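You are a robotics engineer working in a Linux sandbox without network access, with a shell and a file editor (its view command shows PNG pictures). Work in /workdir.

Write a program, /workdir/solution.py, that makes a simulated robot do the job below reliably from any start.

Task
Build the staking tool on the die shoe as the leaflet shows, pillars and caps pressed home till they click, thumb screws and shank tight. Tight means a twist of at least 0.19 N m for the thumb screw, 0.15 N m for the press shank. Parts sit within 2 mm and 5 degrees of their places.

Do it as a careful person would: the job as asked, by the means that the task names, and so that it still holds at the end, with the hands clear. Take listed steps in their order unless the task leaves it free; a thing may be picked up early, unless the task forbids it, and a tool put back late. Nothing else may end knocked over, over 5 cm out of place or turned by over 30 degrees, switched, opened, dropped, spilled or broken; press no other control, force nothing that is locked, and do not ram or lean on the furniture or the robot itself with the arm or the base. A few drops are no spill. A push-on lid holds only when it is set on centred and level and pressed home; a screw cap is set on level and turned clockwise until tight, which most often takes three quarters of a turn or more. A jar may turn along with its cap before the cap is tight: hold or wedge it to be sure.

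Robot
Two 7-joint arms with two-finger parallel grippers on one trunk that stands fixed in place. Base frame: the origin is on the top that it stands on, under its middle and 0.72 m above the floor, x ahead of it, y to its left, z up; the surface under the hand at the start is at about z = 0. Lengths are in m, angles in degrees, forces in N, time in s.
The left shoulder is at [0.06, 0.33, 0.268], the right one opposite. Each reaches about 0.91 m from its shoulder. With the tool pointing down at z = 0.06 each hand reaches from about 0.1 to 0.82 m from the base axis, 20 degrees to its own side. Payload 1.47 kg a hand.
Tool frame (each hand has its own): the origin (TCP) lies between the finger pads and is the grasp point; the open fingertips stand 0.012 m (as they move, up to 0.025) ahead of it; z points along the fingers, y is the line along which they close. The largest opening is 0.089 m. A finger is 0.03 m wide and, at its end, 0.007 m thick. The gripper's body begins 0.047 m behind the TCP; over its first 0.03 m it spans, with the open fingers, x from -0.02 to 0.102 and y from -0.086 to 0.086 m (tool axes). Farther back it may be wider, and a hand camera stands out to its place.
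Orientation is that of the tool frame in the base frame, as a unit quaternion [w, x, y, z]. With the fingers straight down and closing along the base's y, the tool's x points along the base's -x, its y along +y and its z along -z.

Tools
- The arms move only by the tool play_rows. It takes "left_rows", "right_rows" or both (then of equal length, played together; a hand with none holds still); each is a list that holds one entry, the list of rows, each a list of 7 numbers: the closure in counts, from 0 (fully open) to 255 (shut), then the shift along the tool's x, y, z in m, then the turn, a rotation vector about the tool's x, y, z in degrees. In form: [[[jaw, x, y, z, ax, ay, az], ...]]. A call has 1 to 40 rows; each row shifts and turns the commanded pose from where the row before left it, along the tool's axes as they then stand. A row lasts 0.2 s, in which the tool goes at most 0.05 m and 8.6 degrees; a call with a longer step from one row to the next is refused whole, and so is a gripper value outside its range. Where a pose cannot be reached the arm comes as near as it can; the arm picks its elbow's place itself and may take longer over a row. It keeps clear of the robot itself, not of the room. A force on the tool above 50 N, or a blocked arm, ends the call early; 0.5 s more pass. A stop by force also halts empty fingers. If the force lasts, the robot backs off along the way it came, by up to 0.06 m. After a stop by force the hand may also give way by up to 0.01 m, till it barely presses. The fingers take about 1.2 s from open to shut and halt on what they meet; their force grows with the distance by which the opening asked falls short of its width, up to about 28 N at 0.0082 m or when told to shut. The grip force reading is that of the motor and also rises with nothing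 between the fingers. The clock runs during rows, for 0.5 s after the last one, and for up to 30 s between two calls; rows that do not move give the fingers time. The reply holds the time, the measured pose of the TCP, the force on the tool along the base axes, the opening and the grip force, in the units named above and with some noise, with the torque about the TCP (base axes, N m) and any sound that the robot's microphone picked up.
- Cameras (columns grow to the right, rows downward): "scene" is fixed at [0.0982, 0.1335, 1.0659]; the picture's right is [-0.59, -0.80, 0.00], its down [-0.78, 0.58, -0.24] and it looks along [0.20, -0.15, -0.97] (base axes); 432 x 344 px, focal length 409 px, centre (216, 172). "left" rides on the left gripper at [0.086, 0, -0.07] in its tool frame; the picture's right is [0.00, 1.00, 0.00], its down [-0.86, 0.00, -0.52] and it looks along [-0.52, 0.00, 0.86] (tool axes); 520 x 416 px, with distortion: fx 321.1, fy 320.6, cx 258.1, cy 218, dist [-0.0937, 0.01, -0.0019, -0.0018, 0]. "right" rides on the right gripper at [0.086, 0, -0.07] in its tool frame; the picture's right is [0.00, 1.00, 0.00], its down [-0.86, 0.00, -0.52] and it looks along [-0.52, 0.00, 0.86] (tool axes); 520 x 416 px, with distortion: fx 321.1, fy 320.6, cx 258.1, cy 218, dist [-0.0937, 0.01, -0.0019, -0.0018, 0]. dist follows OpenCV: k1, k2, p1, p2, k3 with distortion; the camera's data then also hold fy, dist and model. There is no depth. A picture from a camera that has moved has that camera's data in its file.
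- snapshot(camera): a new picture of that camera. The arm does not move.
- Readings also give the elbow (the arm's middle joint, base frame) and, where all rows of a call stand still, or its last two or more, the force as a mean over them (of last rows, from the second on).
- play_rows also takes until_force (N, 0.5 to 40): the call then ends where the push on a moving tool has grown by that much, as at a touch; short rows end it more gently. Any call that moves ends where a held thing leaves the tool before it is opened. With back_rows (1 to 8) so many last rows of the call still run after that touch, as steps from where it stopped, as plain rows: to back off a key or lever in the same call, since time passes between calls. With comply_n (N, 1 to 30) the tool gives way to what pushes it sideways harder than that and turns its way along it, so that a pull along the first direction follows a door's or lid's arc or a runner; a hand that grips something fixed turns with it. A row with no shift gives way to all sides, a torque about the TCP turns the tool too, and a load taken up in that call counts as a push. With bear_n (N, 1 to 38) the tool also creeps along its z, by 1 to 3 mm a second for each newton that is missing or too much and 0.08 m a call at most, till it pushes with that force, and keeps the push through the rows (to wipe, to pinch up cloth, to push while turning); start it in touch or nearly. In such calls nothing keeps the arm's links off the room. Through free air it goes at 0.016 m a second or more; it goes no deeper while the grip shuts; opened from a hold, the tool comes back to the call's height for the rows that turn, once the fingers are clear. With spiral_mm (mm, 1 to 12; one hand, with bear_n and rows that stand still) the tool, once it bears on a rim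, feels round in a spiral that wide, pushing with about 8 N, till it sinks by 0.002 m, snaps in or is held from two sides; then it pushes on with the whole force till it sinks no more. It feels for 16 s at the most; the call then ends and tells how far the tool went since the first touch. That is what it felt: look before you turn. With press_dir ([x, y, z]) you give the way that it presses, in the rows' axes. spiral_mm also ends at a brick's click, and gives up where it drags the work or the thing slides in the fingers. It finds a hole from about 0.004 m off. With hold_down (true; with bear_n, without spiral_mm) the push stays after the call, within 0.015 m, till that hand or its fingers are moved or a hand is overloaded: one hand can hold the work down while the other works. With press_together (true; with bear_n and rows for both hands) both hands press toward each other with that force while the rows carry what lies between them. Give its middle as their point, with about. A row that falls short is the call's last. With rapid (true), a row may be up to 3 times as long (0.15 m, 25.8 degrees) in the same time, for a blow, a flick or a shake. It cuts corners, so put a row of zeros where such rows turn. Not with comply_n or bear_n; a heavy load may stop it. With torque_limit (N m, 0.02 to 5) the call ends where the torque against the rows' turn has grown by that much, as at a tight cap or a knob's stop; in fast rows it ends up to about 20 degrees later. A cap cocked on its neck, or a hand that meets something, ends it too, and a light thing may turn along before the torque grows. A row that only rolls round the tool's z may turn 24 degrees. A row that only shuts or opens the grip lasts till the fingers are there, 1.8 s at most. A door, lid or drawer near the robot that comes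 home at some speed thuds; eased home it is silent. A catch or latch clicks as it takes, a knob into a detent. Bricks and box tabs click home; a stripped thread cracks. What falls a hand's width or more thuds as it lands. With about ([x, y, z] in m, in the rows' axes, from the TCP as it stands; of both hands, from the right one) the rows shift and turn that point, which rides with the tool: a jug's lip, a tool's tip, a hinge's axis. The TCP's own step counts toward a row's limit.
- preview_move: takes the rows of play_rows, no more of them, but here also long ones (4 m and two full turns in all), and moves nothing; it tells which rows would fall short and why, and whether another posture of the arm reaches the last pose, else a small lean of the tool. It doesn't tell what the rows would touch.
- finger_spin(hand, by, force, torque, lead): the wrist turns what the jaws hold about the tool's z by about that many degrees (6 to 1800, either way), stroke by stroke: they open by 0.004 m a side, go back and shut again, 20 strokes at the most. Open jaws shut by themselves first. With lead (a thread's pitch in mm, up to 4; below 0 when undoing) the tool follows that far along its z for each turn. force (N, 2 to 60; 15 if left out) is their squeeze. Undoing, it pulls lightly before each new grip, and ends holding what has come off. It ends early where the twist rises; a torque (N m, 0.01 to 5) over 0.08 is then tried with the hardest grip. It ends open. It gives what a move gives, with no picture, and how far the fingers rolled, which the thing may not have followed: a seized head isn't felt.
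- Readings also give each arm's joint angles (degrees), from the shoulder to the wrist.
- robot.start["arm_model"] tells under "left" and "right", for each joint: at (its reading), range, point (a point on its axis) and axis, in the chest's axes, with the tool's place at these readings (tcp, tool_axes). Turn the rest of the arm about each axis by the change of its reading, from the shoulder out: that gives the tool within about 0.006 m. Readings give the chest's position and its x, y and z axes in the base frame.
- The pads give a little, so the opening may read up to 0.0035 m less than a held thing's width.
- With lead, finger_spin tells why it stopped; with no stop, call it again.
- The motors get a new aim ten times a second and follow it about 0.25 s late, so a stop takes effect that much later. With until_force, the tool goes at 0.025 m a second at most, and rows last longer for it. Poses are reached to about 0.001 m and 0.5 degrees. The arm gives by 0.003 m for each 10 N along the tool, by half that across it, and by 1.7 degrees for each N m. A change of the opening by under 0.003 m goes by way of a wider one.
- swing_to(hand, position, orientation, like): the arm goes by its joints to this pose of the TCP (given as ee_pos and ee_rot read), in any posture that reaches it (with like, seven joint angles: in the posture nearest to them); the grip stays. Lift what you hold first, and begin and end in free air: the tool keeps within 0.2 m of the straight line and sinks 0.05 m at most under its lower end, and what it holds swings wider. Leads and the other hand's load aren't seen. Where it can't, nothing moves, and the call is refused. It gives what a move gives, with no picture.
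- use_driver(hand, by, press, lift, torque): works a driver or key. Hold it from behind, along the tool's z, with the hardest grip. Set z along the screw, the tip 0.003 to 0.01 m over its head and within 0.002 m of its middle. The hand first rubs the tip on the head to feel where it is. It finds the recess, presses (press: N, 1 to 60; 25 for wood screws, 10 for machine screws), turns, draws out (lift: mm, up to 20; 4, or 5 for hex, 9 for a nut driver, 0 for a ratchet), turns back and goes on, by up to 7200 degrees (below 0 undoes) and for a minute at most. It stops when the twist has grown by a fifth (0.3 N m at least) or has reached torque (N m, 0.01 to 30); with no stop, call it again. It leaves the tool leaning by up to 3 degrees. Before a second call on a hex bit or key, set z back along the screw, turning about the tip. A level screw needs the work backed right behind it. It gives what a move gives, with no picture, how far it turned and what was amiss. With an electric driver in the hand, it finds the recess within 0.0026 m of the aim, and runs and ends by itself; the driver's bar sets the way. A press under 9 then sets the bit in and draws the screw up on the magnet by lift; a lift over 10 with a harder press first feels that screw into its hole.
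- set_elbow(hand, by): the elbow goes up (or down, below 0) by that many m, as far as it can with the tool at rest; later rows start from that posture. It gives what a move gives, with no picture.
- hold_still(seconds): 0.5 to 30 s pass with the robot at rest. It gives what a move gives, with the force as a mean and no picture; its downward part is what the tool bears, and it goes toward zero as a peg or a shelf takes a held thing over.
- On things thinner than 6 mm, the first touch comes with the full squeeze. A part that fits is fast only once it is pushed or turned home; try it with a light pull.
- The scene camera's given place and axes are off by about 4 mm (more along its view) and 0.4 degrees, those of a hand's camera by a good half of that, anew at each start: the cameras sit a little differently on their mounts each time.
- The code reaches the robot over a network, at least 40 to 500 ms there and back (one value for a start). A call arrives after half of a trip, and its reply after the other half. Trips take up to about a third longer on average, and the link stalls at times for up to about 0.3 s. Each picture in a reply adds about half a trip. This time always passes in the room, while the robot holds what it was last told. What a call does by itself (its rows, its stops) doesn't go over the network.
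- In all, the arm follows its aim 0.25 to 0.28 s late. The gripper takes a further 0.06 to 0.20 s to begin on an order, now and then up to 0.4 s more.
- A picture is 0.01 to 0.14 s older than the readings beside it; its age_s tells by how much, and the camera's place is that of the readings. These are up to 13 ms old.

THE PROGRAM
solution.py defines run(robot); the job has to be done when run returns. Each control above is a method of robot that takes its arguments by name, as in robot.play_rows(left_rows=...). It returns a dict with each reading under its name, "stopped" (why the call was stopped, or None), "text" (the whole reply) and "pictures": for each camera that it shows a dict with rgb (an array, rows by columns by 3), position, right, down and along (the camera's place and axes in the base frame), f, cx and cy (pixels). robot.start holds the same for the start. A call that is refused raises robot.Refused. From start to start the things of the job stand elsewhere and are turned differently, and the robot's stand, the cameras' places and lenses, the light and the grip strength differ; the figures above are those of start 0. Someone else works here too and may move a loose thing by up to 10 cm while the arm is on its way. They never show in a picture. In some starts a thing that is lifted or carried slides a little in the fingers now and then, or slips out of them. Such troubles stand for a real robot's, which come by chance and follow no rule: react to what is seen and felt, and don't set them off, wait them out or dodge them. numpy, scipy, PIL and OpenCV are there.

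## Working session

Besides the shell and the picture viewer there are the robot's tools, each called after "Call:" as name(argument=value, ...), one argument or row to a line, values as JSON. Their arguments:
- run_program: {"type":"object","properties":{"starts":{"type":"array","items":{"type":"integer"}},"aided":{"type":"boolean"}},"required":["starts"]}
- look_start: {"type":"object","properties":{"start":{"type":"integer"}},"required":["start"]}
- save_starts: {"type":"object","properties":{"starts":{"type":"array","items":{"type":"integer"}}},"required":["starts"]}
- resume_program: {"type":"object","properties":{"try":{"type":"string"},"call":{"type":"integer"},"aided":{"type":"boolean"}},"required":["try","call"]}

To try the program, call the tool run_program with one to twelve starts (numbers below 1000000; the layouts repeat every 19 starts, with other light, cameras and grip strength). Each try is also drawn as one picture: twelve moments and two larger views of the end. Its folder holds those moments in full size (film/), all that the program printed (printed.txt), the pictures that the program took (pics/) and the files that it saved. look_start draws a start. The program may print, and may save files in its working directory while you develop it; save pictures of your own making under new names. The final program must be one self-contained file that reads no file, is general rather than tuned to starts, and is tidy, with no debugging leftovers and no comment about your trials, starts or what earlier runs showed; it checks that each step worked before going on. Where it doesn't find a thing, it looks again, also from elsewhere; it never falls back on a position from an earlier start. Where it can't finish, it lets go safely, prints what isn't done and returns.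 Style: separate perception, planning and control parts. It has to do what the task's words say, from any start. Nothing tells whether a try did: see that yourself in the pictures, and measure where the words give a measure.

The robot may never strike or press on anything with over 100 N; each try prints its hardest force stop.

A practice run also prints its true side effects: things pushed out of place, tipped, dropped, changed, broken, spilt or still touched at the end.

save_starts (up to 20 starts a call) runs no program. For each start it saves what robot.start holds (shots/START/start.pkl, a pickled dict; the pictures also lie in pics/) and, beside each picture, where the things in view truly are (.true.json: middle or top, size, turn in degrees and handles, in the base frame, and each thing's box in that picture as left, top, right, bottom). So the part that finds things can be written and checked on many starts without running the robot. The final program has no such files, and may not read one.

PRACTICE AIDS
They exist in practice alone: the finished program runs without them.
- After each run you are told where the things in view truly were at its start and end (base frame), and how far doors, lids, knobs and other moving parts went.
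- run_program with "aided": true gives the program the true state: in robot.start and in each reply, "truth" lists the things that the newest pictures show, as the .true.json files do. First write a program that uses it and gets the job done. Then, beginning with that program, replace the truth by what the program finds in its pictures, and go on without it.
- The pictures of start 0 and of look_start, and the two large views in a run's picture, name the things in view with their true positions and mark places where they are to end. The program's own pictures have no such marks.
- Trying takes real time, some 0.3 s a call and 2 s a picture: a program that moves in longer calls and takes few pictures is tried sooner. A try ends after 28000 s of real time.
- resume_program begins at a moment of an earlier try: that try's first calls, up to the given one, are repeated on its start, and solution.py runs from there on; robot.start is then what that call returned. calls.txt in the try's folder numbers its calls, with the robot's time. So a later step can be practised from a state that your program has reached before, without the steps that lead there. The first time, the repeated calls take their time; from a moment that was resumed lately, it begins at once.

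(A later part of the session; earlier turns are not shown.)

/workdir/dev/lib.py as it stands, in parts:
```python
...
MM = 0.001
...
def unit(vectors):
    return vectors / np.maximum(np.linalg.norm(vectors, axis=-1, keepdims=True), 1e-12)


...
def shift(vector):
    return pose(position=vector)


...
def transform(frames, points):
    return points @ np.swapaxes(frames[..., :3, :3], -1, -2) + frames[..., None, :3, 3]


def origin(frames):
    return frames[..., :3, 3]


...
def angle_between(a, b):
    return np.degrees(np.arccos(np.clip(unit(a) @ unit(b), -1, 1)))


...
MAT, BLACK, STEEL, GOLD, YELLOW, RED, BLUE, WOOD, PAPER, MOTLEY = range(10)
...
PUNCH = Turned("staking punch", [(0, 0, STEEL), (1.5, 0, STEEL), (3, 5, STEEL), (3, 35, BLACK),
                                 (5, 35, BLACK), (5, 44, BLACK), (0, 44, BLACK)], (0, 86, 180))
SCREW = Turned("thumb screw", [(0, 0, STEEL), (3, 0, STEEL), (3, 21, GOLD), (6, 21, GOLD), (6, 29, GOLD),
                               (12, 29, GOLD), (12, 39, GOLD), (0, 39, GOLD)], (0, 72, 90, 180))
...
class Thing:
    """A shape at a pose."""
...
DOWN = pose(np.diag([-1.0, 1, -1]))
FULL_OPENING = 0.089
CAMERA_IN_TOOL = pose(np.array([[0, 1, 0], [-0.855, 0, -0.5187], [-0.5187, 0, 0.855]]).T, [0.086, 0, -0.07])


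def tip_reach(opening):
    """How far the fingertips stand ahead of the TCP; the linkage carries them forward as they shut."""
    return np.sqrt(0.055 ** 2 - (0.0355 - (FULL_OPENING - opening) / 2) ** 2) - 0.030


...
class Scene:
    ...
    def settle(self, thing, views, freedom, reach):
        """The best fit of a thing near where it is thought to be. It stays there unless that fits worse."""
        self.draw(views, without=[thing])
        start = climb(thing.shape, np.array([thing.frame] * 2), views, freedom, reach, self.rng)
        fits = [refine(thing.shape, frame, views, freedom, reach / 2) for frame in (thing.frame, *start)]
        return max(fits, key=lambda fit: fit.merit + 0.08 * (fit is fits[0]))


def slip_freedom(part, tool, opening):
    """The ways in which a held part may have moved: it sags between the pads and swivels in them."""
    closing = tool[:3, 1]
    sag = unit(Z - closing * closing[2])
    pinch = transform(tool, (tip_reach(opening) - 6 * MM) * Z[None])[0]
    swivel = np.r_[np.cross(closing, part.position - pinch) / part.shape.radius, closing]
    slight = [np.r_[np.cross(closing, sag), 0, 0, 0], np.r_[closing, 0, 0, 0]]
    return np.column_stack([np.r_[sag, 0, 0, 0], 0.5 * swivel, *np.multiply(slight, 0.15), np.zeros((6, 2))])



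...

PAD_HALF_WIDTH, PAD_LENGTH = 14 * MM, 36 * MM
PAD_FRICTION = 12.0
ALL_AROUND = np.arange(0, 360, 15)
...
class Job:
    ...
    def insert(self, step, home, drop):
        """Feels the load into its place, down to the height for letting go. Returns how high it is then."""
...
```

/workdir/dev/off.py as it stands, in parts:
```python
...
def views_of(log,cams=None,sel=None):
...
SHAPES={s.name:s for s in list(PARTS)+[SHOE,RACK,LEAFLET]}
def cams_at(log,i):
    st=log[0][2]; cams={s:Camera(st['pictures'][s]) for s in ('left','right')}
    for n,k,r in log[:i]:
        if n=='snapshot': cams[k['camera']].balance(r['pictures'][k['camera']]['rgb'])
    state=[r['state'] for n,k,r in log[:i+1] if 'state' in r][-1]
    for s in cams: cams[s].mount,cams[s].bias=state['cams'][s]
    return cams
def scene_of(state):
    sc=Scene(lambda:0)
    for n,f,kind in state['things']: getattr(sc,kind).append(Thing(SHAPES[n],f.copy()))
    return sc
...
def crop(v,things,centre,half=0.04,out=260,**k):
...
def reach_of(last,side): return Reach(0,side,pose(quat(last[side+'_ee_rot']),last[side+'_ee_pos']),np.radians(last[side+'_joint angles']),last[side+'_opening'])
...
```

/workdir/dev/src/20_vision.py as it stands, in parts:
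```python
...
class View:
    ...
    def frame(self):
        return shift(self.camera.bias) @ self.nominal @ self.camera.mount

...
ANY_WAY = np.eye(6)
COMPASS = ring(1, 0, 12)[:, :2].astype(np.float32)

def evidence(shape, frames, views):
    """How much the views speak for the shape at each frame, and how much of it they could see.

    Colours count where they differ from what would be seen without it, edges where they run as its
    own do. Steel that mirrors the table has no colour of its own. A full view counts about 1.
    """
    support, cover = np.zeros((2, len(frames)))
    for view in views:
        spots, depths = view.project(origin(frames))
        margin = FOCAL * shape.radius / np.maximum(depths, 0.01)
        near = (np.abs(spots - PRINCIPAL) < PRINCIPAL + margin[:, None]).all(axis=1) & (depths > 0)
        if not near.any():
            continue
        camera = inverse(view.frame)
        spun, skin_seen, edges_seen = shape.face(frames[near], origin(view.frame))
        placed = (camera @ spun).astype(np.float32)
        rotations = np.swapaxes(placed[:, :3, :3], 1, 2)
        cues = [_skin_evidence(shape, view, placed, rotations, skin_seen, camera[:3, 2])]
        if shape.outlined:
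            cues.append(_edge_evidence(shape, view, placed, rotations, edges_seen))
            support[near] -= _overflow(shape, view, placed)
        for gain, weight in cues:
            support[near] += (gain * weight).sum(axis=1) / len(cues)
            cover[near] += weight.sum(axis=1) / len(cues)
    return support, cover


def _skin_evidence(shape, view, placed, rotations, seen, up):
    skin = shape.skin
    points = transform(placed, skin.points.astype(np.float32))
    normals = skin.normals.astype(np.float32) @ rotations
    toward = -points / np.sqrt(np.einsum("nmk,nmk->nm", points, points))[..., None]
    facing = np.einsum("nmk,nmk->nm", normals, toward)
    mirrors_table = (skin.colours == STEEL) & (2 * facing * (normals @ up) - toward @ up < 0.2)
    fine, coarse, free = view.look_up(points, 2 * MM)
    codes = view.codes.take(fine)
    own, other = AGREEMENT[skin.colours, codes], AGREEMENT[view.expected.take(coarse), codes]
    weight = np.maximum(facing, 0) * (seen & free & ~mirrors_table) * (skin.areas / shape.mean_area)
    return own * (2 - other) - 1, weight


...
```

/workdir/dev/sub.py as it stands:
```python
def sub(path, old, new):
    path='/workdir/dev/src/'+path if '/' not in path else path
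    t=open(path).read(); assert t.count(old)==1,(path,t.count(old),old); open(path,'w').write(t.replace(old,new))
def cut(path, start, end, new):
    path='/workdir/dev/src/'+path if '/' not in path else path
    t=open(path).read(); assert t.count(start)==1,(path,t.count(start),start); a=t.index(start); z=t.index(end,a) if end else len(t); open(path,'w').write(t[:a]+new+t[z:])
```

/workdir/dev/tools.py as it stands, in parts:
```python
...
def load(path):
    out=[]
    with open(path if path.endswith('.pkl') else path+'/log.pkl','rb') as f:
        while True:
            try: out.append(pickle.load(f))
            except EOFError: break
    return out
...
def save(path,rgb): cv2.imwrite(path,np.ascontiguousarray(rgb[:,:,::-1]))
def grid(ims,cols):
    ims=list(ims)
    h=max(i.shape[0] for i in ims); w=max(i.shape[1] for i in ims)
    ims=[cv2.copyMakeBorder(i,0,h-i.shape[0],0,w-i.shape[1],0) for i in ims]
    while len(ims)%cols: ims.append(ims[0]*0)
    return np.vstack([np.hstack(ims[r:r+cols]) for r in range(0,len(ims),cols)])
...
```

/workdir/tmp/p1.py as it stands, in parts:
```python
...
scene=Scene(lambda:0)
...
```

```bash
cd /workdir; cat dev/hook.py; cat dev/off.py; cat dev/show.sh; cat dev/sub.py; cat tmp/a5.py; cat tmp/a6.py
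```

```text
# ---- development tracing -------------------------------------------------------------------------
import sys, pickle, time, traceback, os, resource
np.set_printoptions(precision=1, suppress=True, linewidth=200)
_J = {}


class Rec:
    def __init__(s, robot):
        s._r = robot; s.start = robot.start; s.Refused = robot.Refused; s.n = 0; s.t = 0; s.truth = []
        s._f = open('log.pkl', 'wb'); s._dump('start', {}, robot.start)

    def _dump(s, n, k, rep):
        pickle.dump((n, k, rep), s._f); s._f.flush()

    def __getattr__(s, n):
        f = getattr(s._r, n)

        def g(**k):
            try: rep = f(**k)
            except s.Refused as e: say('      REFUSED', n, e, np.array(k.get('position', 0)) * 1000, np.array(k.get('like', 0)), 'from', np.degrees(_J['job'].cell.arms[k.get('hand', 'left')].posture)); raise
            s.n += 1; s.t = rep.get('time_s', s.t); out = dict(rep)
            if n == 'snapshot':
                s.truth = rep.get('truth', []); j = _J['job']; sc = j.scene
                out['state'] = dict(things=[(t.shape.name, t.frame.copy(), kind) for kind in ('fixtures', 'built', 'loose') for t in getattr(sc, kind)],
                                    cams={a.side: (a.camera.mount.copy(), a.camera.bias.copy()) for a in j.cell.arms.values()},
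                                    load=j.load and (j.load.shape.name, j.load.frame.copy()))
            if rep.get('heard'): say('      heard', rep['heard'])
            if any('out of reach' in key for key in rep): say('      OUT OF REACH', n)
            if n == 'finger_spin': say('      spin', k['by'], rep['stopped'], rep.get('fingers rolled'), 'z %.1f' % (rep[k['hand'] + '_ee_pos'][2] * 1000), 'w', rep[k['hand'] + '_opening'])
            s._dump(n, k, out); return rep
        return g


def say(*a):
    r = _J['rec']; print('[%d %.0fs c%.0f]' % (r.n, r.t, time.process_time()), *a)


def _vs(shape, frame):
    ts = [t for t in _J['rec'].truth if t['name'] == shape.name]
    if not ts: return ''
    t = min(ts, key=lambda t: np.linalg.norm(np.array(t['centre']) - origin(frame)))
    return 'est-true %s tilt %.0f/%s' % ((origin(frame) - t['centre']) * 1000, angle_between(frame[:3, 2], Z), t['tilt'])


def _wrap(cls, name, show):
    f = getattr(cls, name)

    def g(*a, **k):
        r = f(*a, **k)
        try: text = show(r, *a, **k)
        except Exception as e: text = 'show failed %r' % e
        if text: say('   ', name, text)
        return r
    setattr(cls, name, g)


def _reach(r): return '%s c%.1f lean%.0f op%.0f q%s' % (r.side[0], r.cost, angle_between(r.frame[:3, 2], -Z), r.opening * 1000, np.degrees(r.posture).round().astype(int))
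def _th(t): return '%s%s t%.0f' % (t.shape.name.split()[-1], (t.position[:3] * 1000).round().astype(int), angle_between(t.axis, Z))
_wrap(Scene, 'find_fixtures', lambda r, s, v: ' '.join(_th(t) + ' y%.1f' % np.degrees(np.arctan2(t.frame[1, 0], t.frame[0, 0])) for t in s.fixtures))
_wrap(Scene, 'calibrate', lambda r, s, v: ' '.join(_th(t) for t in s.fixtures) + str([np.r_[twist_between(np.eye(4), a.camera.mount), a.camera.bias] * np.repeat([1000, 57.3, 1000], 3) for a in _J['job'].cell.arms.values()]))
_wrap(Scene, 'take_stock', lambda r, s, v, w, reg: '%d views: ' % len(v) + ' '.join(_th(t) for t in s.loose if t.shape in w))
_wrap(Scene, 'relocate', lambda r, s, p, v: '%s moved %s %s' % (_th(p), r and round(r * 1000, 1), _vs(p.shape, p.frame)))
_wrap(Scene, 'settle', lambda r, s, t, v, f, reach: '%s m%.2f q%.2f d%s r%.1f %s' % (t.shape.name.split()[-1], r.merit, r.quality, (origin(r.frame) - t.position) * 1000, angle_between(r.frame[:3, 2], t.axis), _vs(t.shape, r.frame)))
_wrap(Planner, 'transfer', lambda r, s, p, b, a: r and 'cost %.1f grip c%.1f tip%s drop%.1f | %s | %s' % (r.cost, r.grip.cost, transform(r.grip.tool, tip_reach(r.grip.width) * Z[None])[0][[0, 2]] * 1000, r.drop * 1000, _reach(r.pick), _reach(r.place)) or 'NONE')
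_wrap(Job, 'pick', lambda r, s, p, plan: 'opening %.1f of %.1f' % (s.cell.arm.opening * 1000, plan.grip.width * 1000))
_wrap(Arm, 'push', lambda r, s, goal, *a: 'touched %s short by %.1f F%s' % (r, (s.aim[2, 3] - goal[2, 3]) * 1000, np.array(s._reading('force'))))
_wrap(Job, 'insert', lambda r, *a: 'height %.1f' % (r * 1000))
_wrap(Job, 'press', lambda r, s, p, f: 'force %s height %.1f' % (f, r * 1000))


def run(robot):
    real = sys.stdout
    sys.stdout = open('out.txt', 'w', buffering=1)
    _J['rec'] = Rec(robot); job = _J['job'] = Job(_J['rec'])
    try:
        globals().get('experiment', lambda job: job.run())(job)
    except Exception:
        traceback.print_exc(file=sys.stdout); traceback.print_exc(limit=-2, file=real)
    say('end; rss MB', resource.getrusage(resource.RUSAGE_SELF).ru_maxrss // 1024)
    sys.stdout = real
    print('left', len(job.tasks), 'troubles', open('out.txt').read().count('Trouble'))
import sys,time,pickle; sys.path.insert(0,'/workdir/dev')
from lib import *
from tools import load,grid,save
np.set_printoptions(precision=2,suppress=True,linewidth=160)
def quat(q): return Rotation.from_quat([q[1],q[2],q[3],q[0]]).as_matrix()
def views_of(log,cams=None,sel=None):
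    st=log[0][2]; ch={s:Chain(st,s) for s in ('left','right')}
    cams=cams or {s:Camera(st['pictures'][s]) for s in ch}
    trunk=trunk_solids(c.shoulder for c in ch.values())
    out=[]; last=st
    for i,(n,k,r) in enumerate(log):
        if 'left_ee_pos' in r or 'right_ee_pos' in r: last={**last,**r}
        if n=='snapshot' and k['camera']!='scene' and (sel is None or i in sel):
            sol=list(trunk)
            for s in ch:
                fr=shift(cams[s].bias)@pose(quat(last[s+'_ee_rot']),last[s+'_ee_pos'])
                sol+=ch[s].links(np.radians(last[s+'_joint angles']))+[Solid(b) for b in transform(fr,hand_corners(hand_boxes(last[s+'_opening'])))]
            v=View(r['pictures'][k['camera']],cams[k['camera']],sol); v.i=i; v.truth=r.get('truth',[]); v.last=last; v.side=k['camera']; v.state=r.get('state'); out.append(v)
    return out,cams
SHAPES={s.name:s for s in list(PARTS)+[SHOE,RACK,LEAFLET]}
def cams_at(log,i):
    st=log[0][2]; cams={s:Camera(st['pictures'][s]) for s in ('left','right')}
    for n,k,r in log[:i]:
        if n=='snapshot': cams[k['camera']].balance(r['pictures'][k['camera']]['rgb'])
    state=[r['state'] for n,k,r in log[:i+1] if 'state' in r][-1]
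    for s in cams: cams[s].mount,cams[s].bias=state['cams'][s]
    return cams
def scene_of(state):
    sc=Scene(lambda:0)
    for n,f,kind in state['things']: getattr(sc,kind).append(Thing(SHAPES[n],f.copy()))
    return sc
def overlay(v,things,scale=1,col=(255,0,255),shade=False):
    im=cv2.resize(v.image,None,fx=scale,fy=scale,interpolation=cv2.INTER_CUBIC)
    if shade:
        m=cv2.resize(((v.expected==MOTLEY)|(v.depth<0)).astype(np.uint8),im.shape[1::-1],interpolation=cv2.INTER_NEAREST)>0
        im[m]=(im[m]*0.7+np.array([60,0,60])).astype(np.uint8)
    for t in things:
        spun,_,seen=t.shape.face(t.frame[None],origin(v.frame))
        P=transform(spun[0],t.shape.edges.points)[seen[0]]
        uv,d=v.project(P)
        for (a,b),z in zip((uv+0.5)*scale-0.5,d):
            if z>0.03 and 0<=a<im.shape[1]-1 and 0<=b<im.shape[0]-1: im[int(round(b)),int(round(a))]=col
    return im
def crop(v,things,centre,half=0.04,out=260,**k):
    uv,d=v.project(np.array([centre])); h=half*FOCAL/d[0]; s=out/(2*h)
    M=np.array([[s,0,out/2-s*uv[0,0]],[0,s,out/2-s*uv[0,1]]])
    im=cv2.warpAffine(v.image,M,(out,out),flags=cv2.INTER_CUBIC)
    for t in things:
        spun,_,seen=t.shape.face(t.frame[None],origin(v.frame))
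        q,_=v.project(transform(spun[0],t.shape.edges.points)[seen[0]])
        for a,b in q@M[:,:2].T+M[:,2]:
            if 0<=a<out-1 and 0<=b<out-1: im[int(round(b)),int(round(a))]=(255,0,255)
    return im
def alltruth(log,name):
    return np.array(sorted({tuple(t['centre'])+(t['tilt'],t['yaw']) for n,k,r in log for t in r.get('truth',[]) if t['name']==name})).reshape(-1,5)
def replay(run,i):
    """scene, planner and readings as of the last snapshot at or before call i"""
    log=load(f'runs/{run}'); st=log[0][2]; last=dict(st)
    for n,k,r in log[:i+1]: last.update(r)
    sc=scene_of(last['state'])
    if 'clutter' in last['state']: sc.clutter.full=np.unpackbits(last['state']['clutter'])[:sc.clutter.full.size].reshape(sc.clutter.full.shape)>0
    return log,sc,Planner({k:Chain(st,k) for k in ('left','right')},sc),last
def reach_of(last,side): return Reach(0,side,pose(quat(last[side+'_ee_rot']),last[side+'_ee_pos']),np.radians(last[side+'_joint angles']),last[side+'_opening'])
def th(t): return '%s%s t%.0f'%(t.shape.name.split()[-1],(t.position*1000).round().astype(int),angle_between(t.axis,Z))
def rshow(r): return r and '%s c%.1f lean%.0f op%.0f q%s'%(r.side[0],r.cost,angle_between(r.frame[:3,2],-Z),r.opening*1000,np.degrees(r.posture).round().astype(int))
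def pshow(r): return r and 'cost %.1f grip c%.1f tip%s w%.0f drop%.1f | %s | %s'%(r.cost,r.grip.cost,(transform(r.grip.tool,tip_reach(r.grip.width)*Z[None])[0][[0,2]]*1000).round(1),r.grip.width*1000,r.drop*1000,rshow(r.pick),rshow(r.place))
#!/bin/bash
# show.sh run [from] [to]
sed -n "${2:-1},${3:-9999}p" runs/$1/out.txt | sed -E 's/ +/ /g; s/\[ /[/g; s/ c[0-9]+\]/]/; s/ q\[[^]]*\]//g; s/est-true/e/; s/tilt 0\/0//' | cut -c1-${W:-170}
def sub(path, old, new):
    path='/workdir/dev/src/'+path if '/' not in path else path
    t=open(path).read(); assert t.count(old)==1,(path,t.count(old),old); open(path,'w').write(t.replace(old,new))
def cut(path, start, end, new):
    path='/workdir/dev/src/'+path if '/' not in path else path
    t=open(path).read(); assert t.count(start)==1,(path,t.count(start),start); a=t.index(start); z=t.index(end,a) if end else len(t); open(path,'w').write(t[:a]+new+t[z:])
import sys; sys.path.insert(0,'/workdir/dev')
from off import *
class J: pass
log,sc,P,last=replay('013_start1',453); j=J(); j.scene=sc
print([th(t) for t in sc.things()])
part=[t for t in sc.loose if t.shape is PUNCH][0]
print(part.frame)
print(pshow(P.transfer(part,Job.berth(j,LOWER_STEPS[11]),'left')))
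for b in P.free_berths(PUNCH,PUNCH.side_rests()[0],part.position): print(origin(b.frame),pshow(P.transfer(part,b,'left')))
import sys; sys.path.insert(0,'/workdir/dev')
from off import *
ims=[]
for run,calls in (('013_start0',(103,200,262,424,460,732)),('013_start5',(465,548,680,435))):
    log=load('runs/'+run)
    for i in calls:
        cams=cams_at(log,i); v=views_of(log,cams,sel=[i])[0][0]
        T=shift(v.camera.bias)@reach_of(v.last,v.side).frame
        if v.state['load']: th_=Thing(SHAPES[v.state['load'][0]],T@v.state['load'][1]); c=th_.position; ts=[th_]
        else: c=origin(T@shift(0.02*Z)); ts=[]
        im=crop(v,ts,c,half=0.04,out=340); cv2.putText(im,str(i),(2,14),0,.5,(255,0,255)); ims.append(im)
save('tmp/a.png',grid(ims,5))
```

```bash
cd /workdir; cat tmp/p1.py; grep -n -i "shank" runs/013_start0/out.txt | cut -c1-200 | head; dev/show.sh 013_start0 | tail -48; python - <<'E'
import json,glob
print(glob.glob('shots/1/**/*',recursive=True))
print(json.load(open(glob.glob('shots/1/pics/*scene.true.json')[0])))
E
```

```text
import sys; sys.path.insert(0,'/workdir/dev')
from ref import *
s=int(sys.argv[1])
start=pickle.load(open(f'shots/{s}/start.pkl','rb'))
chains={k:Chain(start,k) for k in ('left','right')}
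scene=Scene(lambda:0)
ts,m=pickle.load(open(f'/workdir/tmp/ref{s}.pkl','rb'))
for n,F in ts:
    (scene.fixtures if n in (SHOE.name,RACK.name) else scene.loose).append(Thing(ALL[n],F)) if n!='leaflet' else 0
shoe=scene.all_of(SHOE)[0]
scene.fixtures.append(Thing(LEAFLET,shift([shoe.position[0]+0.309,shoe.position[1],0.133])@turn(Z,-90)@turn(X,54)))
t=time.time(); P=Planner(chains,scene); print('init',time.time()-t,len(P.trunk),np.degrees(P.parks['left'].posture))
class J: pass
j=J(); j.scene=scene
def lean(F): return angle_between(F[:3,2],-Z)
def show(r): return '%s c%.1f lean%.0f op%.0f q%s'%(r.side[0],r.cost,lean(r.frame),r.opening*1000,np.degrees(r.posture).round().astype(int))
for step in LOWER_STEPS+SCREW_STEPS+[SHANK_STEP]+CAP_STEPS:
    parts=[p for p in scene.loose if p.shape is step.shape]
    b=Job.berth(j,step)
    if not parts: scene.built.append(Thing(step.shape,b.frame)); print(step.shape.name,'absent'); continue
    part=parts[0]; t=time.time()
    v=P.view(part.position,0.22,25,{k:P.parks[k].posture for k in chains}); tv=time.time()-t; t=time.time()
    plan=P.transfer(part,b,'left'); tp=time.time()-t
    print(step.shape.name,(part.position*1000).round(),'tilt%.0f'%angle_between(part.axis,Z),'tv%.1f tp%.1f'%(tv,tp),'view',v and '%s %.1f'%(v.side,v.cost))
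    if plan is None:
        t=time.time(); j.planner=P; j.cell=J(); j.cell.arm=J(); j.cell.arm.side='left'; plan=Job.restage(j,part); print('   RESTAGE',time.time()-t)
    if plan:
        g=plan.grip; tip=transform(g.tool,tip_reach(g.width)*Z[None])[0]
        scene.loose.remove(part)
        t=time.time(); r=P.route(plan.pick,plan.place,Thing(part.shape,inverse(g.tool)))
        print('   cost %.1f grip c%.1f tip%s w%.0f drop%.1f | %s | %s | route %.1fs'%(plan.cost,g.cost,(tip*1000).round(1)[[0,2]],g.width*1000,plan.drop*1000,show(plan.pick),show(plan.place),time.time()-t), r and [round(x.frame[2,3]*1000) for x in r])
    scene.built.append(Thing(step.shape,b.frame))
6:[83 190s c88]     take_stock 24 views: plate[ 280 -350    8] t0 plate[ 429 -344    6] t0 spring[192 -13  24] t0 spring[ 299 -457   24] t0 block[424  -8   8] t0 screw[254 117  20] t0 screw[460 127  2
250:[818 1707s c244]     settle shank m0.93 q0.68 d[-0.  -0.2 -0.5] r0.3 est-true [ 0.1  0.6 -1. ] tilt 0/0
251:[818 1707s c244]     relocate shank[198 -68  28] t0 moved 0.0 est-true [ 0.1  0.8 -0.5] tilt 0/0
253:[828 1729s c245]     settle shank m0.55 q0.72 d[-0.2  0.2  0. ] r0.0 
256:Trouble with the press shank: stopped (left hand): the held thing left the tool; the commanded pose is now the measured one
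257:[843 1758s c250]     take_stock 3 views: shank[198 -68  28] t0
258:[847 1767s c254]     settle shank m1.04 q0.74 d[ 0.  -0.2 -0.5] r0.7 est-true [ 0.2  0.6 -1. ] tilt 1/0
259:[847 1767s c254]     relocate shank[198 -67  28] t0 moved 0.4 est-true [ 0.2  0.8 -0.5] tilt 0/0
261:[857 1789s c255]     settle shank m0.50 q0.66 d[-0.2  0.2  0. ] r0.0 
263:[863 1797s c255]     settle shank m0.41 q0.61 d[-0.9  0.2 -0.8] r0.4 est-true [-0.6  1.7 -1.2] tilt 0/2
[776 1446s] push touched True short by 3.1 F[0. 0.4 -0.3]
[776 1446s] insert height 0.6
[777 1464s] spin 180 None 180.0 z 132.5 w 0.0357
[780 1466s] settle screw m0.41 q0.62 d[-0.6 -0.2 -4.2] r0.0 e [-0.7 -0.4 -2.3] 
[786 1475s] press force 12 height -1.1
Done: fit the thumb screw
[791 1543s] spin 1800 None 1050.0 z 127.7 w 0.0358
[792 1566s] spin 1800 the twist at the wrist rose to the torque asked for 41.0 z 126.1 w 0.0358
[799 1575s] press force 5 height 0.4
Done: fasten the thumb screw
[804 1644s] spin 1800 None 1060.0 z 127.7 w 0.0354
[805 1688s] spin 1800 the twist at the wrist rose to the torque asked for 403.0 z 125.7 w 0.0354
[813 1698s] press force 5 height 0.4
Done: fasten the thumb screw
[818 1707s] settle shank m0.93 q0.68 d[-0. -0.2 -0.5] r0.3 e [0.1 0.6 -1. ] 
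[818 1707s] relocate shank[198 -68 28] t0 moved 0.0 e [0.1 0.8 -0.5] 
[818 1707s] transfer cost 0.4 grip c0.1 tip[0. 13.7] drop0.0 | l c0.0 lean0 op38 | l c0.0 lean0 op38
[828 1729s] settle shank m0.55 q0.72 d[-0.2 0.2 0. ] r0.0 
[829 1732s] pick opening 23.4 of 24.0
[830 1734s] heard thud
Trouble with the press shank: stopped (left hand): the held thing left the tool; the commanded pose is now the measured one
[843 1758s] take_stock 3 views: shank[198 -68 28] t0
[847 1767s] settle shank m1.04 q0.74 d[0. -0.2 -0.5] r0.7 e [0.2 0.6 -1. ] tilt 1/0
[847 1767s] relocate shank[198 -67 28] t0 moved 0.4 e [0.2 0.8 -0.5] 
[847 1767s] transfer cost 0.4 grip c0.1 tip[0. 13.7] drop0.0 | l c0.0 lean0 op38 | l c0.0 lean0 op38
[857 1789s] settle shank m0.50 q0.66 d[-0.2 0.2 0. ] r0.0 
[858 1791s] pick opening 23.9 of 24.0
[863 1797s] settle shank m0.41 q0.61 d[-0.9 0.2 -0.8] r0.4 e [-0.6 1.7 -1.2] tilt 0/2
[865 1799s] push touched False short by 0.0 F[-0.2 1.2 -0.4]
[865 1799s] insert height -2.5
[866 1817s] spin 180 None 180.0 z 161.3 w 0.0361
[869 1820s] settle shank m0.59 q0.74 d[0.4 0.6 -1.7] r0.0 e [0.3 0.4 0.1] 
[876 1830s] press force 12 height -2.6
Trouble with the press shank: it doesn't sit in its place
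[881 1837s] settle shank m0.84 q0.63 d[-0.2 0.6 -1.5] r0.6 e [0.5 0.3 0.2] tilt 1/0
[881 1837s] relocate shank[319 -50 122] t1 moved 1.8 e [0.5 0.3 0.2] tilt 1/0
[881 1837s] transfer cost 0.1 grip c0.1 tip[0. 13.7] drop0.0 | l c0.0 lean1 op38 | l c0.0 lean0 op38
[886 1845s] settle shank m0.50 q0.66 d[-0. -0. 0.] r0.0 e [0.5 0.3 0.2] tilt 1/0
[887 1847s] pick opening 23.3 of 24.0
Trouble with the press shank: it met something on its way down
Trouble with the press shank: it met something on its way down
Trouble with the press shank: it met something on its way down
Trouble with the press shank: it met something on its way down
[949 1939s] take_stock 18 views: 
[989 2008s] take_stock 18 views: 
[1030 2080s] take_stock 18 views: 
Stopped: no press shank is to be found. Not done: fit the press shank, fasten the press shank, fit the pillar cap, fit the pillar cap
[1031 2089s] end; rss MB 416
['shots/1/start.pkl', 'shots/1/pics', 'shots/1/pics/000_scene.png', 'shots/1/pics/000_left.json', 'shots/1/pics/000_left.png', 'shots/1/pics/000_scene.json', 'shots/1/pics/000_scene.true.json', 'shots/1/pics/000_right.true.json', 'shots/1/pics/000_right.png', 'shots/1/pics/000_left.true.json', 'shots/1/pics/000_right.json']
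{'time_s': 0.0, 'things': [{'name': 'anvil block', 'centre': [0.406, -0.064, 0.008], 'size': [0.068, 0.04, 0.016], 'yaw': 154.0, 'tilt': 0, 'foot_top_z': [0.0, 0.016], 'box': [248, 169, 271, 182]}, {'name': 'punch plate', 'centre': [0.505, -0.2, 0.006], 'size': [0.176, 0.044, 0.012], 'yaw': -162.0, 'tilt': 0, 'foot_top_z': [0.0, 0.012], 'box': [236, 155, 277, 165]}, {'name': 'backing plate', 'centre': [0.379, 0.035, 0.008], 'size': [0.096, 0.044, 0.016], 'yaw': -84.0, 'tilt': 0, 'foot_top_z': [0.0, 0.016], 'box': [239, 179, 265, 195]}, {'name': 'dowel pin', 'centre': [0.593, 0.366, 0.015], 'size': [0.008, 0.008, 0.03], 'yaw': 34.0, 'tilt': 0, 'foot_top_z': [0.0, 0.03], 'box': [116, 204, 120, 215]}, {'name': 'stop post', 'centre': [0.205, 0.448, 0.029], 'size': [0.015, 0.015, 0.058], 'yaw': -124.0, 'tilt': 0, 'foot_top_z': [0.0, 0.058], 'box': [229, 251, 237, 280]}, {'name': 'die spring', 'centre': [0.304, 0.034, 0.024], 'size': [0.026, 0.025, 0.048], 'yaw': -85.0, 'tilt': 0, 'foot_top_z': [0.0, 0.048], 'box': [271, 178, 281, 198]}, {'name': 'staking punch', 'centre': [0.452, 0.149, 0.004], 'size': [0.011, 0.011, 0.044], 'yaw': 171.0, 'tilt': 86, 'foot_top_z': [-0.004, 0.013], 'box': [204, 194, 216, 200]}, {'name': 'dowel pin', 'centre': [0.24, 0.376, 0.015], 'size': [0.008, 0.008, 0.03], 'yaw': -157.0, 'tilt': 0, 'foot_top_z': [0.0, 0.03], 'box': [233, 243, 237, 252]}, {'name': 'stop post', 'centre': [0.557, 0.56, 0.029], 'size': [0.015, 0.015, 0.058], 'yaw': -25.0, 'tilt': 0, 'foot_top_z': [0.0, 0.058], 'box': [57, 227, 67, 254]}, {'name': 'staking punch', 'centre': [0.201, 0.208, 0.004], 'size': [0.011, 0.011, 0.044], 'yaw': -15.0, 'tilt': 86, 'foot_top_z': [-0.003, 0.012], 'box': [278, 222, 292, 232]}, {'name': 'guide pillar', 'centre': [0.423, 0.535, 0.05], 'size': [0.016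, 0.016, 0.092], 'yaw': -90.0, 'tilt': 0, 'foot_top_z': [0.004, 0.096], 'box': [110, 222, 121, 260]}, {'name': 'thumb screw', 'centre': [0.43, 0.234, 0.02], 'size': [0.024, 0.024, 0.039], 'yaw': -25.0, 'tilt': 0, 'foot_top_z': [0.0, 0.039], 'box': [195, 196, 204, 211]}, {'name': 'pillar cap', 'centre': [0.214, 0.071, 0.008], 'size': [0.024, 0.024, 0.015], 'yaw': -124.0, 'tilt': 0, 'foot_top_z': [0.0, 0.015], 'box': [296, 201, 305, 209]}, {'name': 'guide pillar', 'centre': [0.423, 0.485, 0.05], 'size': [0.016, 0.016, 0.092], 'yaw': -90.0, 'tilt': 0, 'foot_top_z': [0.004, 0.096], 'box': [128, 213, 138, 249]}, {'name': 'thumb screw', 'centre': [0.377, 0.253, 0.02], 'size': [0.024, 0.024, 0.039], 'yaw': 100.0, 'tilt': 0, 'foot_top_z': [0.0, 0.039], 'box': [208, 203, 218, 217]}, {'name': 'press shank', 'centre': [0.49, 0.397, 0.012], 'size': [0.025, 0.025, 0.055], 'yaw': -86.0, 'tilt': 90, 'foot_top_z': [-0.005, 0.03], 'box': [128, 219, 150, 232]}]}
```

```bash
cd /workdir; export OMP_NUM_THREADS=1 OPENBLAS_NUM_THREADS=1
python - <<'E'
import sys; sys.path.insert(0,'dev')
from sub import *
cut('25_scene.py','def slip_freedom',None,'''def slip_freedom(load, tool, opening):
    """The ways in which a held part may have moved: it sags between the pads, and swivels and rocks in them."""
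    points = transform(load.frame, load.shape.cloud)
    beyond = np.maximum(np.abs(points[:, 0]) - PAD_HALF_WIDTH, points[:, 2] - tip_reach(opening)).clip(0)
    proud = np.abs(points[:, 1]) - 3 * beyond
    lever = tool[:3, :3] @ (load.position - points[proud > proud.max() - MM].mean(axis=0)) / load.shape.radius
    closing = tool[:3, 1]
    across = unit(np.cross(closing, Z))
    shifts = [np.r_[way, 0, 0, 0] for way in (np.cross(across, closing), 0.15 * across, 0.15 * closing)]
    turns = [np.r_[np.cross(axis, lever), axis] for axis in (0.5 * closing, 0.5 * across * isinstance(load.shape, Turned))]
    return np.column_stack([*shifts, *turns, np.zeros(6)])
''')
sub('30_plan.py','PAD_HALF_WIDTH, PAD_LENGTH = 14 * MM, 36 * MM\n','')
sub('15_body.py','FULL_OPENING = 0.089\n','FULL_OPENING = 0.089\nPAD_HALF_WIDTH, PAD_LENGTH = 14 * MM, 36 * MM\n')
sub('20_vision.py','''    mirrors_table = (skin.colours == STEEL) & (2 * facing * (normals @ up) - toward @ up < 0.2)
''','''    mirroring = (skin.colours == STEEL) & ((2 * facing * (normals @ up) - toward @ up < 0.2) | (points[..., 2] < UNDER_HAND))
''')
sub('20_vision.py','~mirrors_table','~mirroring')
sub('20_vision.py','COMPASS = ring','UNDER_HAND = 0.18\nCOMPASS = ring')
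sub('20_vision.py','Steel that mirrors the table has no colour of its own.','Steel that mirrors the table or the hand has no colour of its own.')
E
python dev/build.py
cat > tmp/a7.py <<'E'
import sys; sys.path.insert(0,'/workdir/dev')
from off import *
import lib
np.set_printoptions(precision=1)
ims=[]
for run in sys.argv[1:]:
    log=load('runs/'+run)
    for i,(n,k,r) in enumerate(log):
        if n!='snapshot' or not r['state']['load']: continue
        cams=cams_at(log,i); v=views_of(log,cams,sel=[i])[0][0]
        T=shift(v.camera.bias)@reach_of(v.last,v.side).frame; op=v.last[v.side+'_opening']
        ld=Thing(SHAPES[v.state['load'][0]],v.state['load'][1]); part=Thing(ld.shape,T@ld.frame)
        sc=scene_of(v.state); foot=lambda F: transform(F,np.array([[0,0,-ld.shape.size[2]/2*np.sign(F[2,2])]]))[0]
        out=[]
        for u in (0,0.18,0.18):
            lib.UNDER_HAND=u
            f=sc.settle(part,[v],slip_freedom(ld,T,op),3*MM)
            out.append('q%.2f %s r%.0f'%(f.quality,(foot(f.frame)-foot(part.frame))*1000,angle_between(f.frame[:3,2],part.axis)))
        ts=[t for t in v.truth if t['name']==ld.shape.name]
        t=ts and min(ts,key=lambda t:np.linalg.norm(np.array(t['centre'])-part.position))
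        print(i,ld.shape.name.split()[-1],'|'.join(out),t and ('e%s t%s'%((origin(f.frame)-t['centre'])*1000,t['tilt'])))
        if ld.shape in (PUNCH,SCREW): 
            im=crop(v,[Thing(ld.shape,f.frame)],part.position,half=0.032,out=300); cv2.putText(im,str(i),(2,14),0,.5,(255,0,255)); ims.append(im)
save('tmp/a.png',grid(ims,5))
E
python tmp/a7.py 013_start0 013_start5 | sed -E 's/ +/ /g; s/\[ /[/g'
```

```text
103 pin q0.21 [-0.2 0.1 0.4] r0|q0.28 [-0.2 0.1 0.4] r0|q0.28 [-0.2 0.1 0.4] r0 e[-0.1 0.2 -0.4] t1
138 pin q0.10 [-0. 0.2 0.4] r0|q0.32 [-0. 0.2 0.4] r0|q0.32 [-0. 0.2 0.4] r0 e[0.8 0.6 0.5] t1
173 block q0.72 [0.1 0.1 0.2] r0|q0.75 [0.1 0.1 0.2] r0|q0.75 [0.1 0.1 0.2] r0 e[0. 1.1 0.5] t0
200 post q0.09 [-0.2 -0.1 -0.1] r0|q0.23 [-1.4 -1.5 -0. ] r2|q0.23 [-1.7 -1.8 -0.6] r2 e[-0.2 0.3 -0.8] t0
233 post q0.01 [-0.5 0.5 -0.1] r1|q0.01 [-0.5 0.5 -0.1] r1|q0.01 [-0.5 0.5 -0.1] r1 e[0.6 -0.1 -0.3] t1
262 pillar q0.40 [-0. -0.1 -0.6] r0|q0.39 [-0. -0.1 -0.6] r0|q0.39 [-0. -0.1 -0.6] r0 e[0. 0.2 0. ] t1
292 pillar q0.46 [0.6 -0.7 1.5] r1|q0.39 [0.9 -0.4 1. ] r1|q0.42 [0.6 -0.5 1.2] r1 e[0.5 0.5 -0.2] t1
326 spring q0.81 [0.3 0.3 0.2] r1|q0.81 [0.3 0.3 0.2] r1|q0.81 [0.3 0.3 0.2] r1 e[-0.1 1.2 0.5] t1
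358 spring q0.71 [-0.9 1.1 0.1] r1|q0.66 [-1. -1. -0.4] r1|q0.69 [-1.2 -0.2 -0. ] r1 e[-0.1 -0.4 -0. ] t0
390 plate q0.55 [-0.6 0.5 -0.8] r1|q1.00 [-0.6 1.3 -0.4] r0|q1.11 [-0.6 1.4 -0.3] r0 e[0. 0.7 0. ] t0
424 punch q0.49 [9.1 -5.1 1.3] r16|q0.44 [-0. -0.2 -0.5] r0|q0.44 [-0. -0.2 -0.5] r0 e[1.2 0.2 0.7] t1
460 punch q0.04 [-0. 0.1 -0.2] r0|q0.04 [-0. 0.1 -0.2] r0|q0.24 [-4.4 -5.8 -0.9] r11 e[0.2 -3.1 -0.9] t6
572 punch q0.33 [1.8 0.3 0.1] r3|q0.16 [0. -0. 0.3] r0|q0.16 [0. -0. 0.3] r0 e[-0. 2.2 0.7] t86
603 punch q0.50 [4.7 -2.3 1.8] r7|q0.55 [0.2 0.1 0.2] r0|q0.55 [0.2 0.1 0.2] r0 e[1.3 -0.4 -0.5] t0
640 plate q0.98 [-0.1 0. -0.6] r0|q0.98 [-0.1 0. -0.6] r0|q0.98 [-0.1 0. -0.6] r0 e[-0.6 1.3 -0.4] t0
702 screw q0.24 [0.9 0.4 -0.5] r2|q0.24 [0.9 0.4 -0.5] r2|q0.24 [0.9 0.4 -0.5] r2 e[0. 0.5 0.3] t0
732 screw q0.47 [-0.4 -0.2 0.5] r1|q0.47 [-0.4 -0.2 0.5] r1|q0.57 [-1.8 0.2 0.5] r3 e[-0.5 0.8 0.5] t4
773 screw q0.43 [-0.3 0. 0.4] r0|q0.43 [-0.3 0. 0.4] r0|q0.43 [-0.3 0. 0.4] r0 e[0.4 0.7 1.6] t3
863 shank q0.64 [-1.2 -0. -0.3] r1|q0.57 [-1.2 -0. -0.3] r1|q0.57 [-1.2 -0. -0.3] r1 e[-0.2 1.5 -0.7] t2
106 pin q-0.08 [-0.1 -0.1 0.3] r0|q0.05 [-0.1 -0.1 0.3] r0|q0.05 [-0.1 -0.1 0.3] r0 e[-0.4 -1. 0.1] t0
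139 pin q0.67 [0.2 -0.4 -0.5] r1|q0.75 [0.2 -0.4 -0.5] r1|q0.75 [0.2 -0.4 -0.5] r1 e[-0.5 0.2 -0.4] t0
175 block q0.73 [0.5 -0.1 -0.3] r0|q0.75 [0.5 -0.5 -0.6] r0|q0.75 [0.5 -0.3 -0.5] r0 e[0.8 -1.6 -0.8] t0
222 post q0.01 [-0.7 -0.1 -0.2] r1|q0.01 [-0.7 -0.1 -0.2] r1|q0.01 [-0.7 -0.1 -0.2] r1 e[0.9 -0.9 0.2] t1
254 post q0.21 [-0.8 0.3 -0.2] r1|q0.21 [-0.8 0.3 -0.2] r1|q0.21 [-0.8 0.3 -0.2] r1 e[0.6 0.3 0.2] t0
285 pillar q0.37 [0.8 -0.7 -0.6] r1|q0.33 [0.8 -0.7 -0.6] r1|q0.33 [0.8 -0.7 -0.6] r1 e[-0.4 0.2 -1.5] t1
316 pillar q0.29 [0.7 -1.7 1.1] r1|q0.31 [1. -1.6 0.3] r1|q0.30 [1.2 -1.7 0.9] r1 e[0.4 -0.7 -0.3] t0
338 spring q0.65 [0.4 -0.4 -0.2] r1|q0.65 [0.4 -0.4 -0.2] r1|q0.65 [0.4 -0.4 -0.2] r1 e[-0.4 -0.3 0.1] t0
367 spring q0.72 [0.2 0. 0.5] r0|q0.72 [0.2 0. 0.5] r0|q0.72 [0.2 0. 0.5] r0 e[0. 0. 0.3] t0
407 plate q0.61 [0.5 -0.3 0.6] r0|q0.91 [0.6 -0.8 0.2] r0|q0.92 [0.6 -0.8 0.2] r0 e[0. -1. 0.1] t0
465 punch q0.66 [-1.1 0.6 -0.4] r2|q0.64 [-0.7 0.6 -0.7] r1|q0.63 [-0.7 0.6 -0.5] r1 e[0.1 -0.4 -1.5] t1
500 punch q0.54 [2.1 -0.1 1.9] r3|q0.37 [0.7 -0.4 0.1] r1|q0.52 [2.5 -0.2 1.3] r2 e[-1.6 -0.4 2.8] t0
548 punch q0.20 [0.1 -1.4 0.4] r2|q0.33 [0.9 -1.4 1.6] r2|q0.32 [-3.5 -1.6 0.9] r4 e[-1.7 0.1 0.6] t2
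618 plate q1.03 [0.4 0.2 -1. ] r0|q1.03 [0.4 0.2 -1. ] r0|q1.03 [0.4 0.2 -1. ] r0 e[-0.2 -1.3 -0.9] t0
652 screw q0.57 [0.4 -0.5 -1.1] r2|q0.56 [0.3 -0.9 -1.4] r2|q0.43 [0.4 -0.2 -0.4] r1 e[-0.3 0.1 0.9] t72
680 screw q0.19 [-1.4 0.2 -0.4] r2|q0.06 [-0.4 0.2 -0.2] r1|q0.17 [-1.4 0.2 -0.4] r2 e[0.4 0.4 0.7] t1
```

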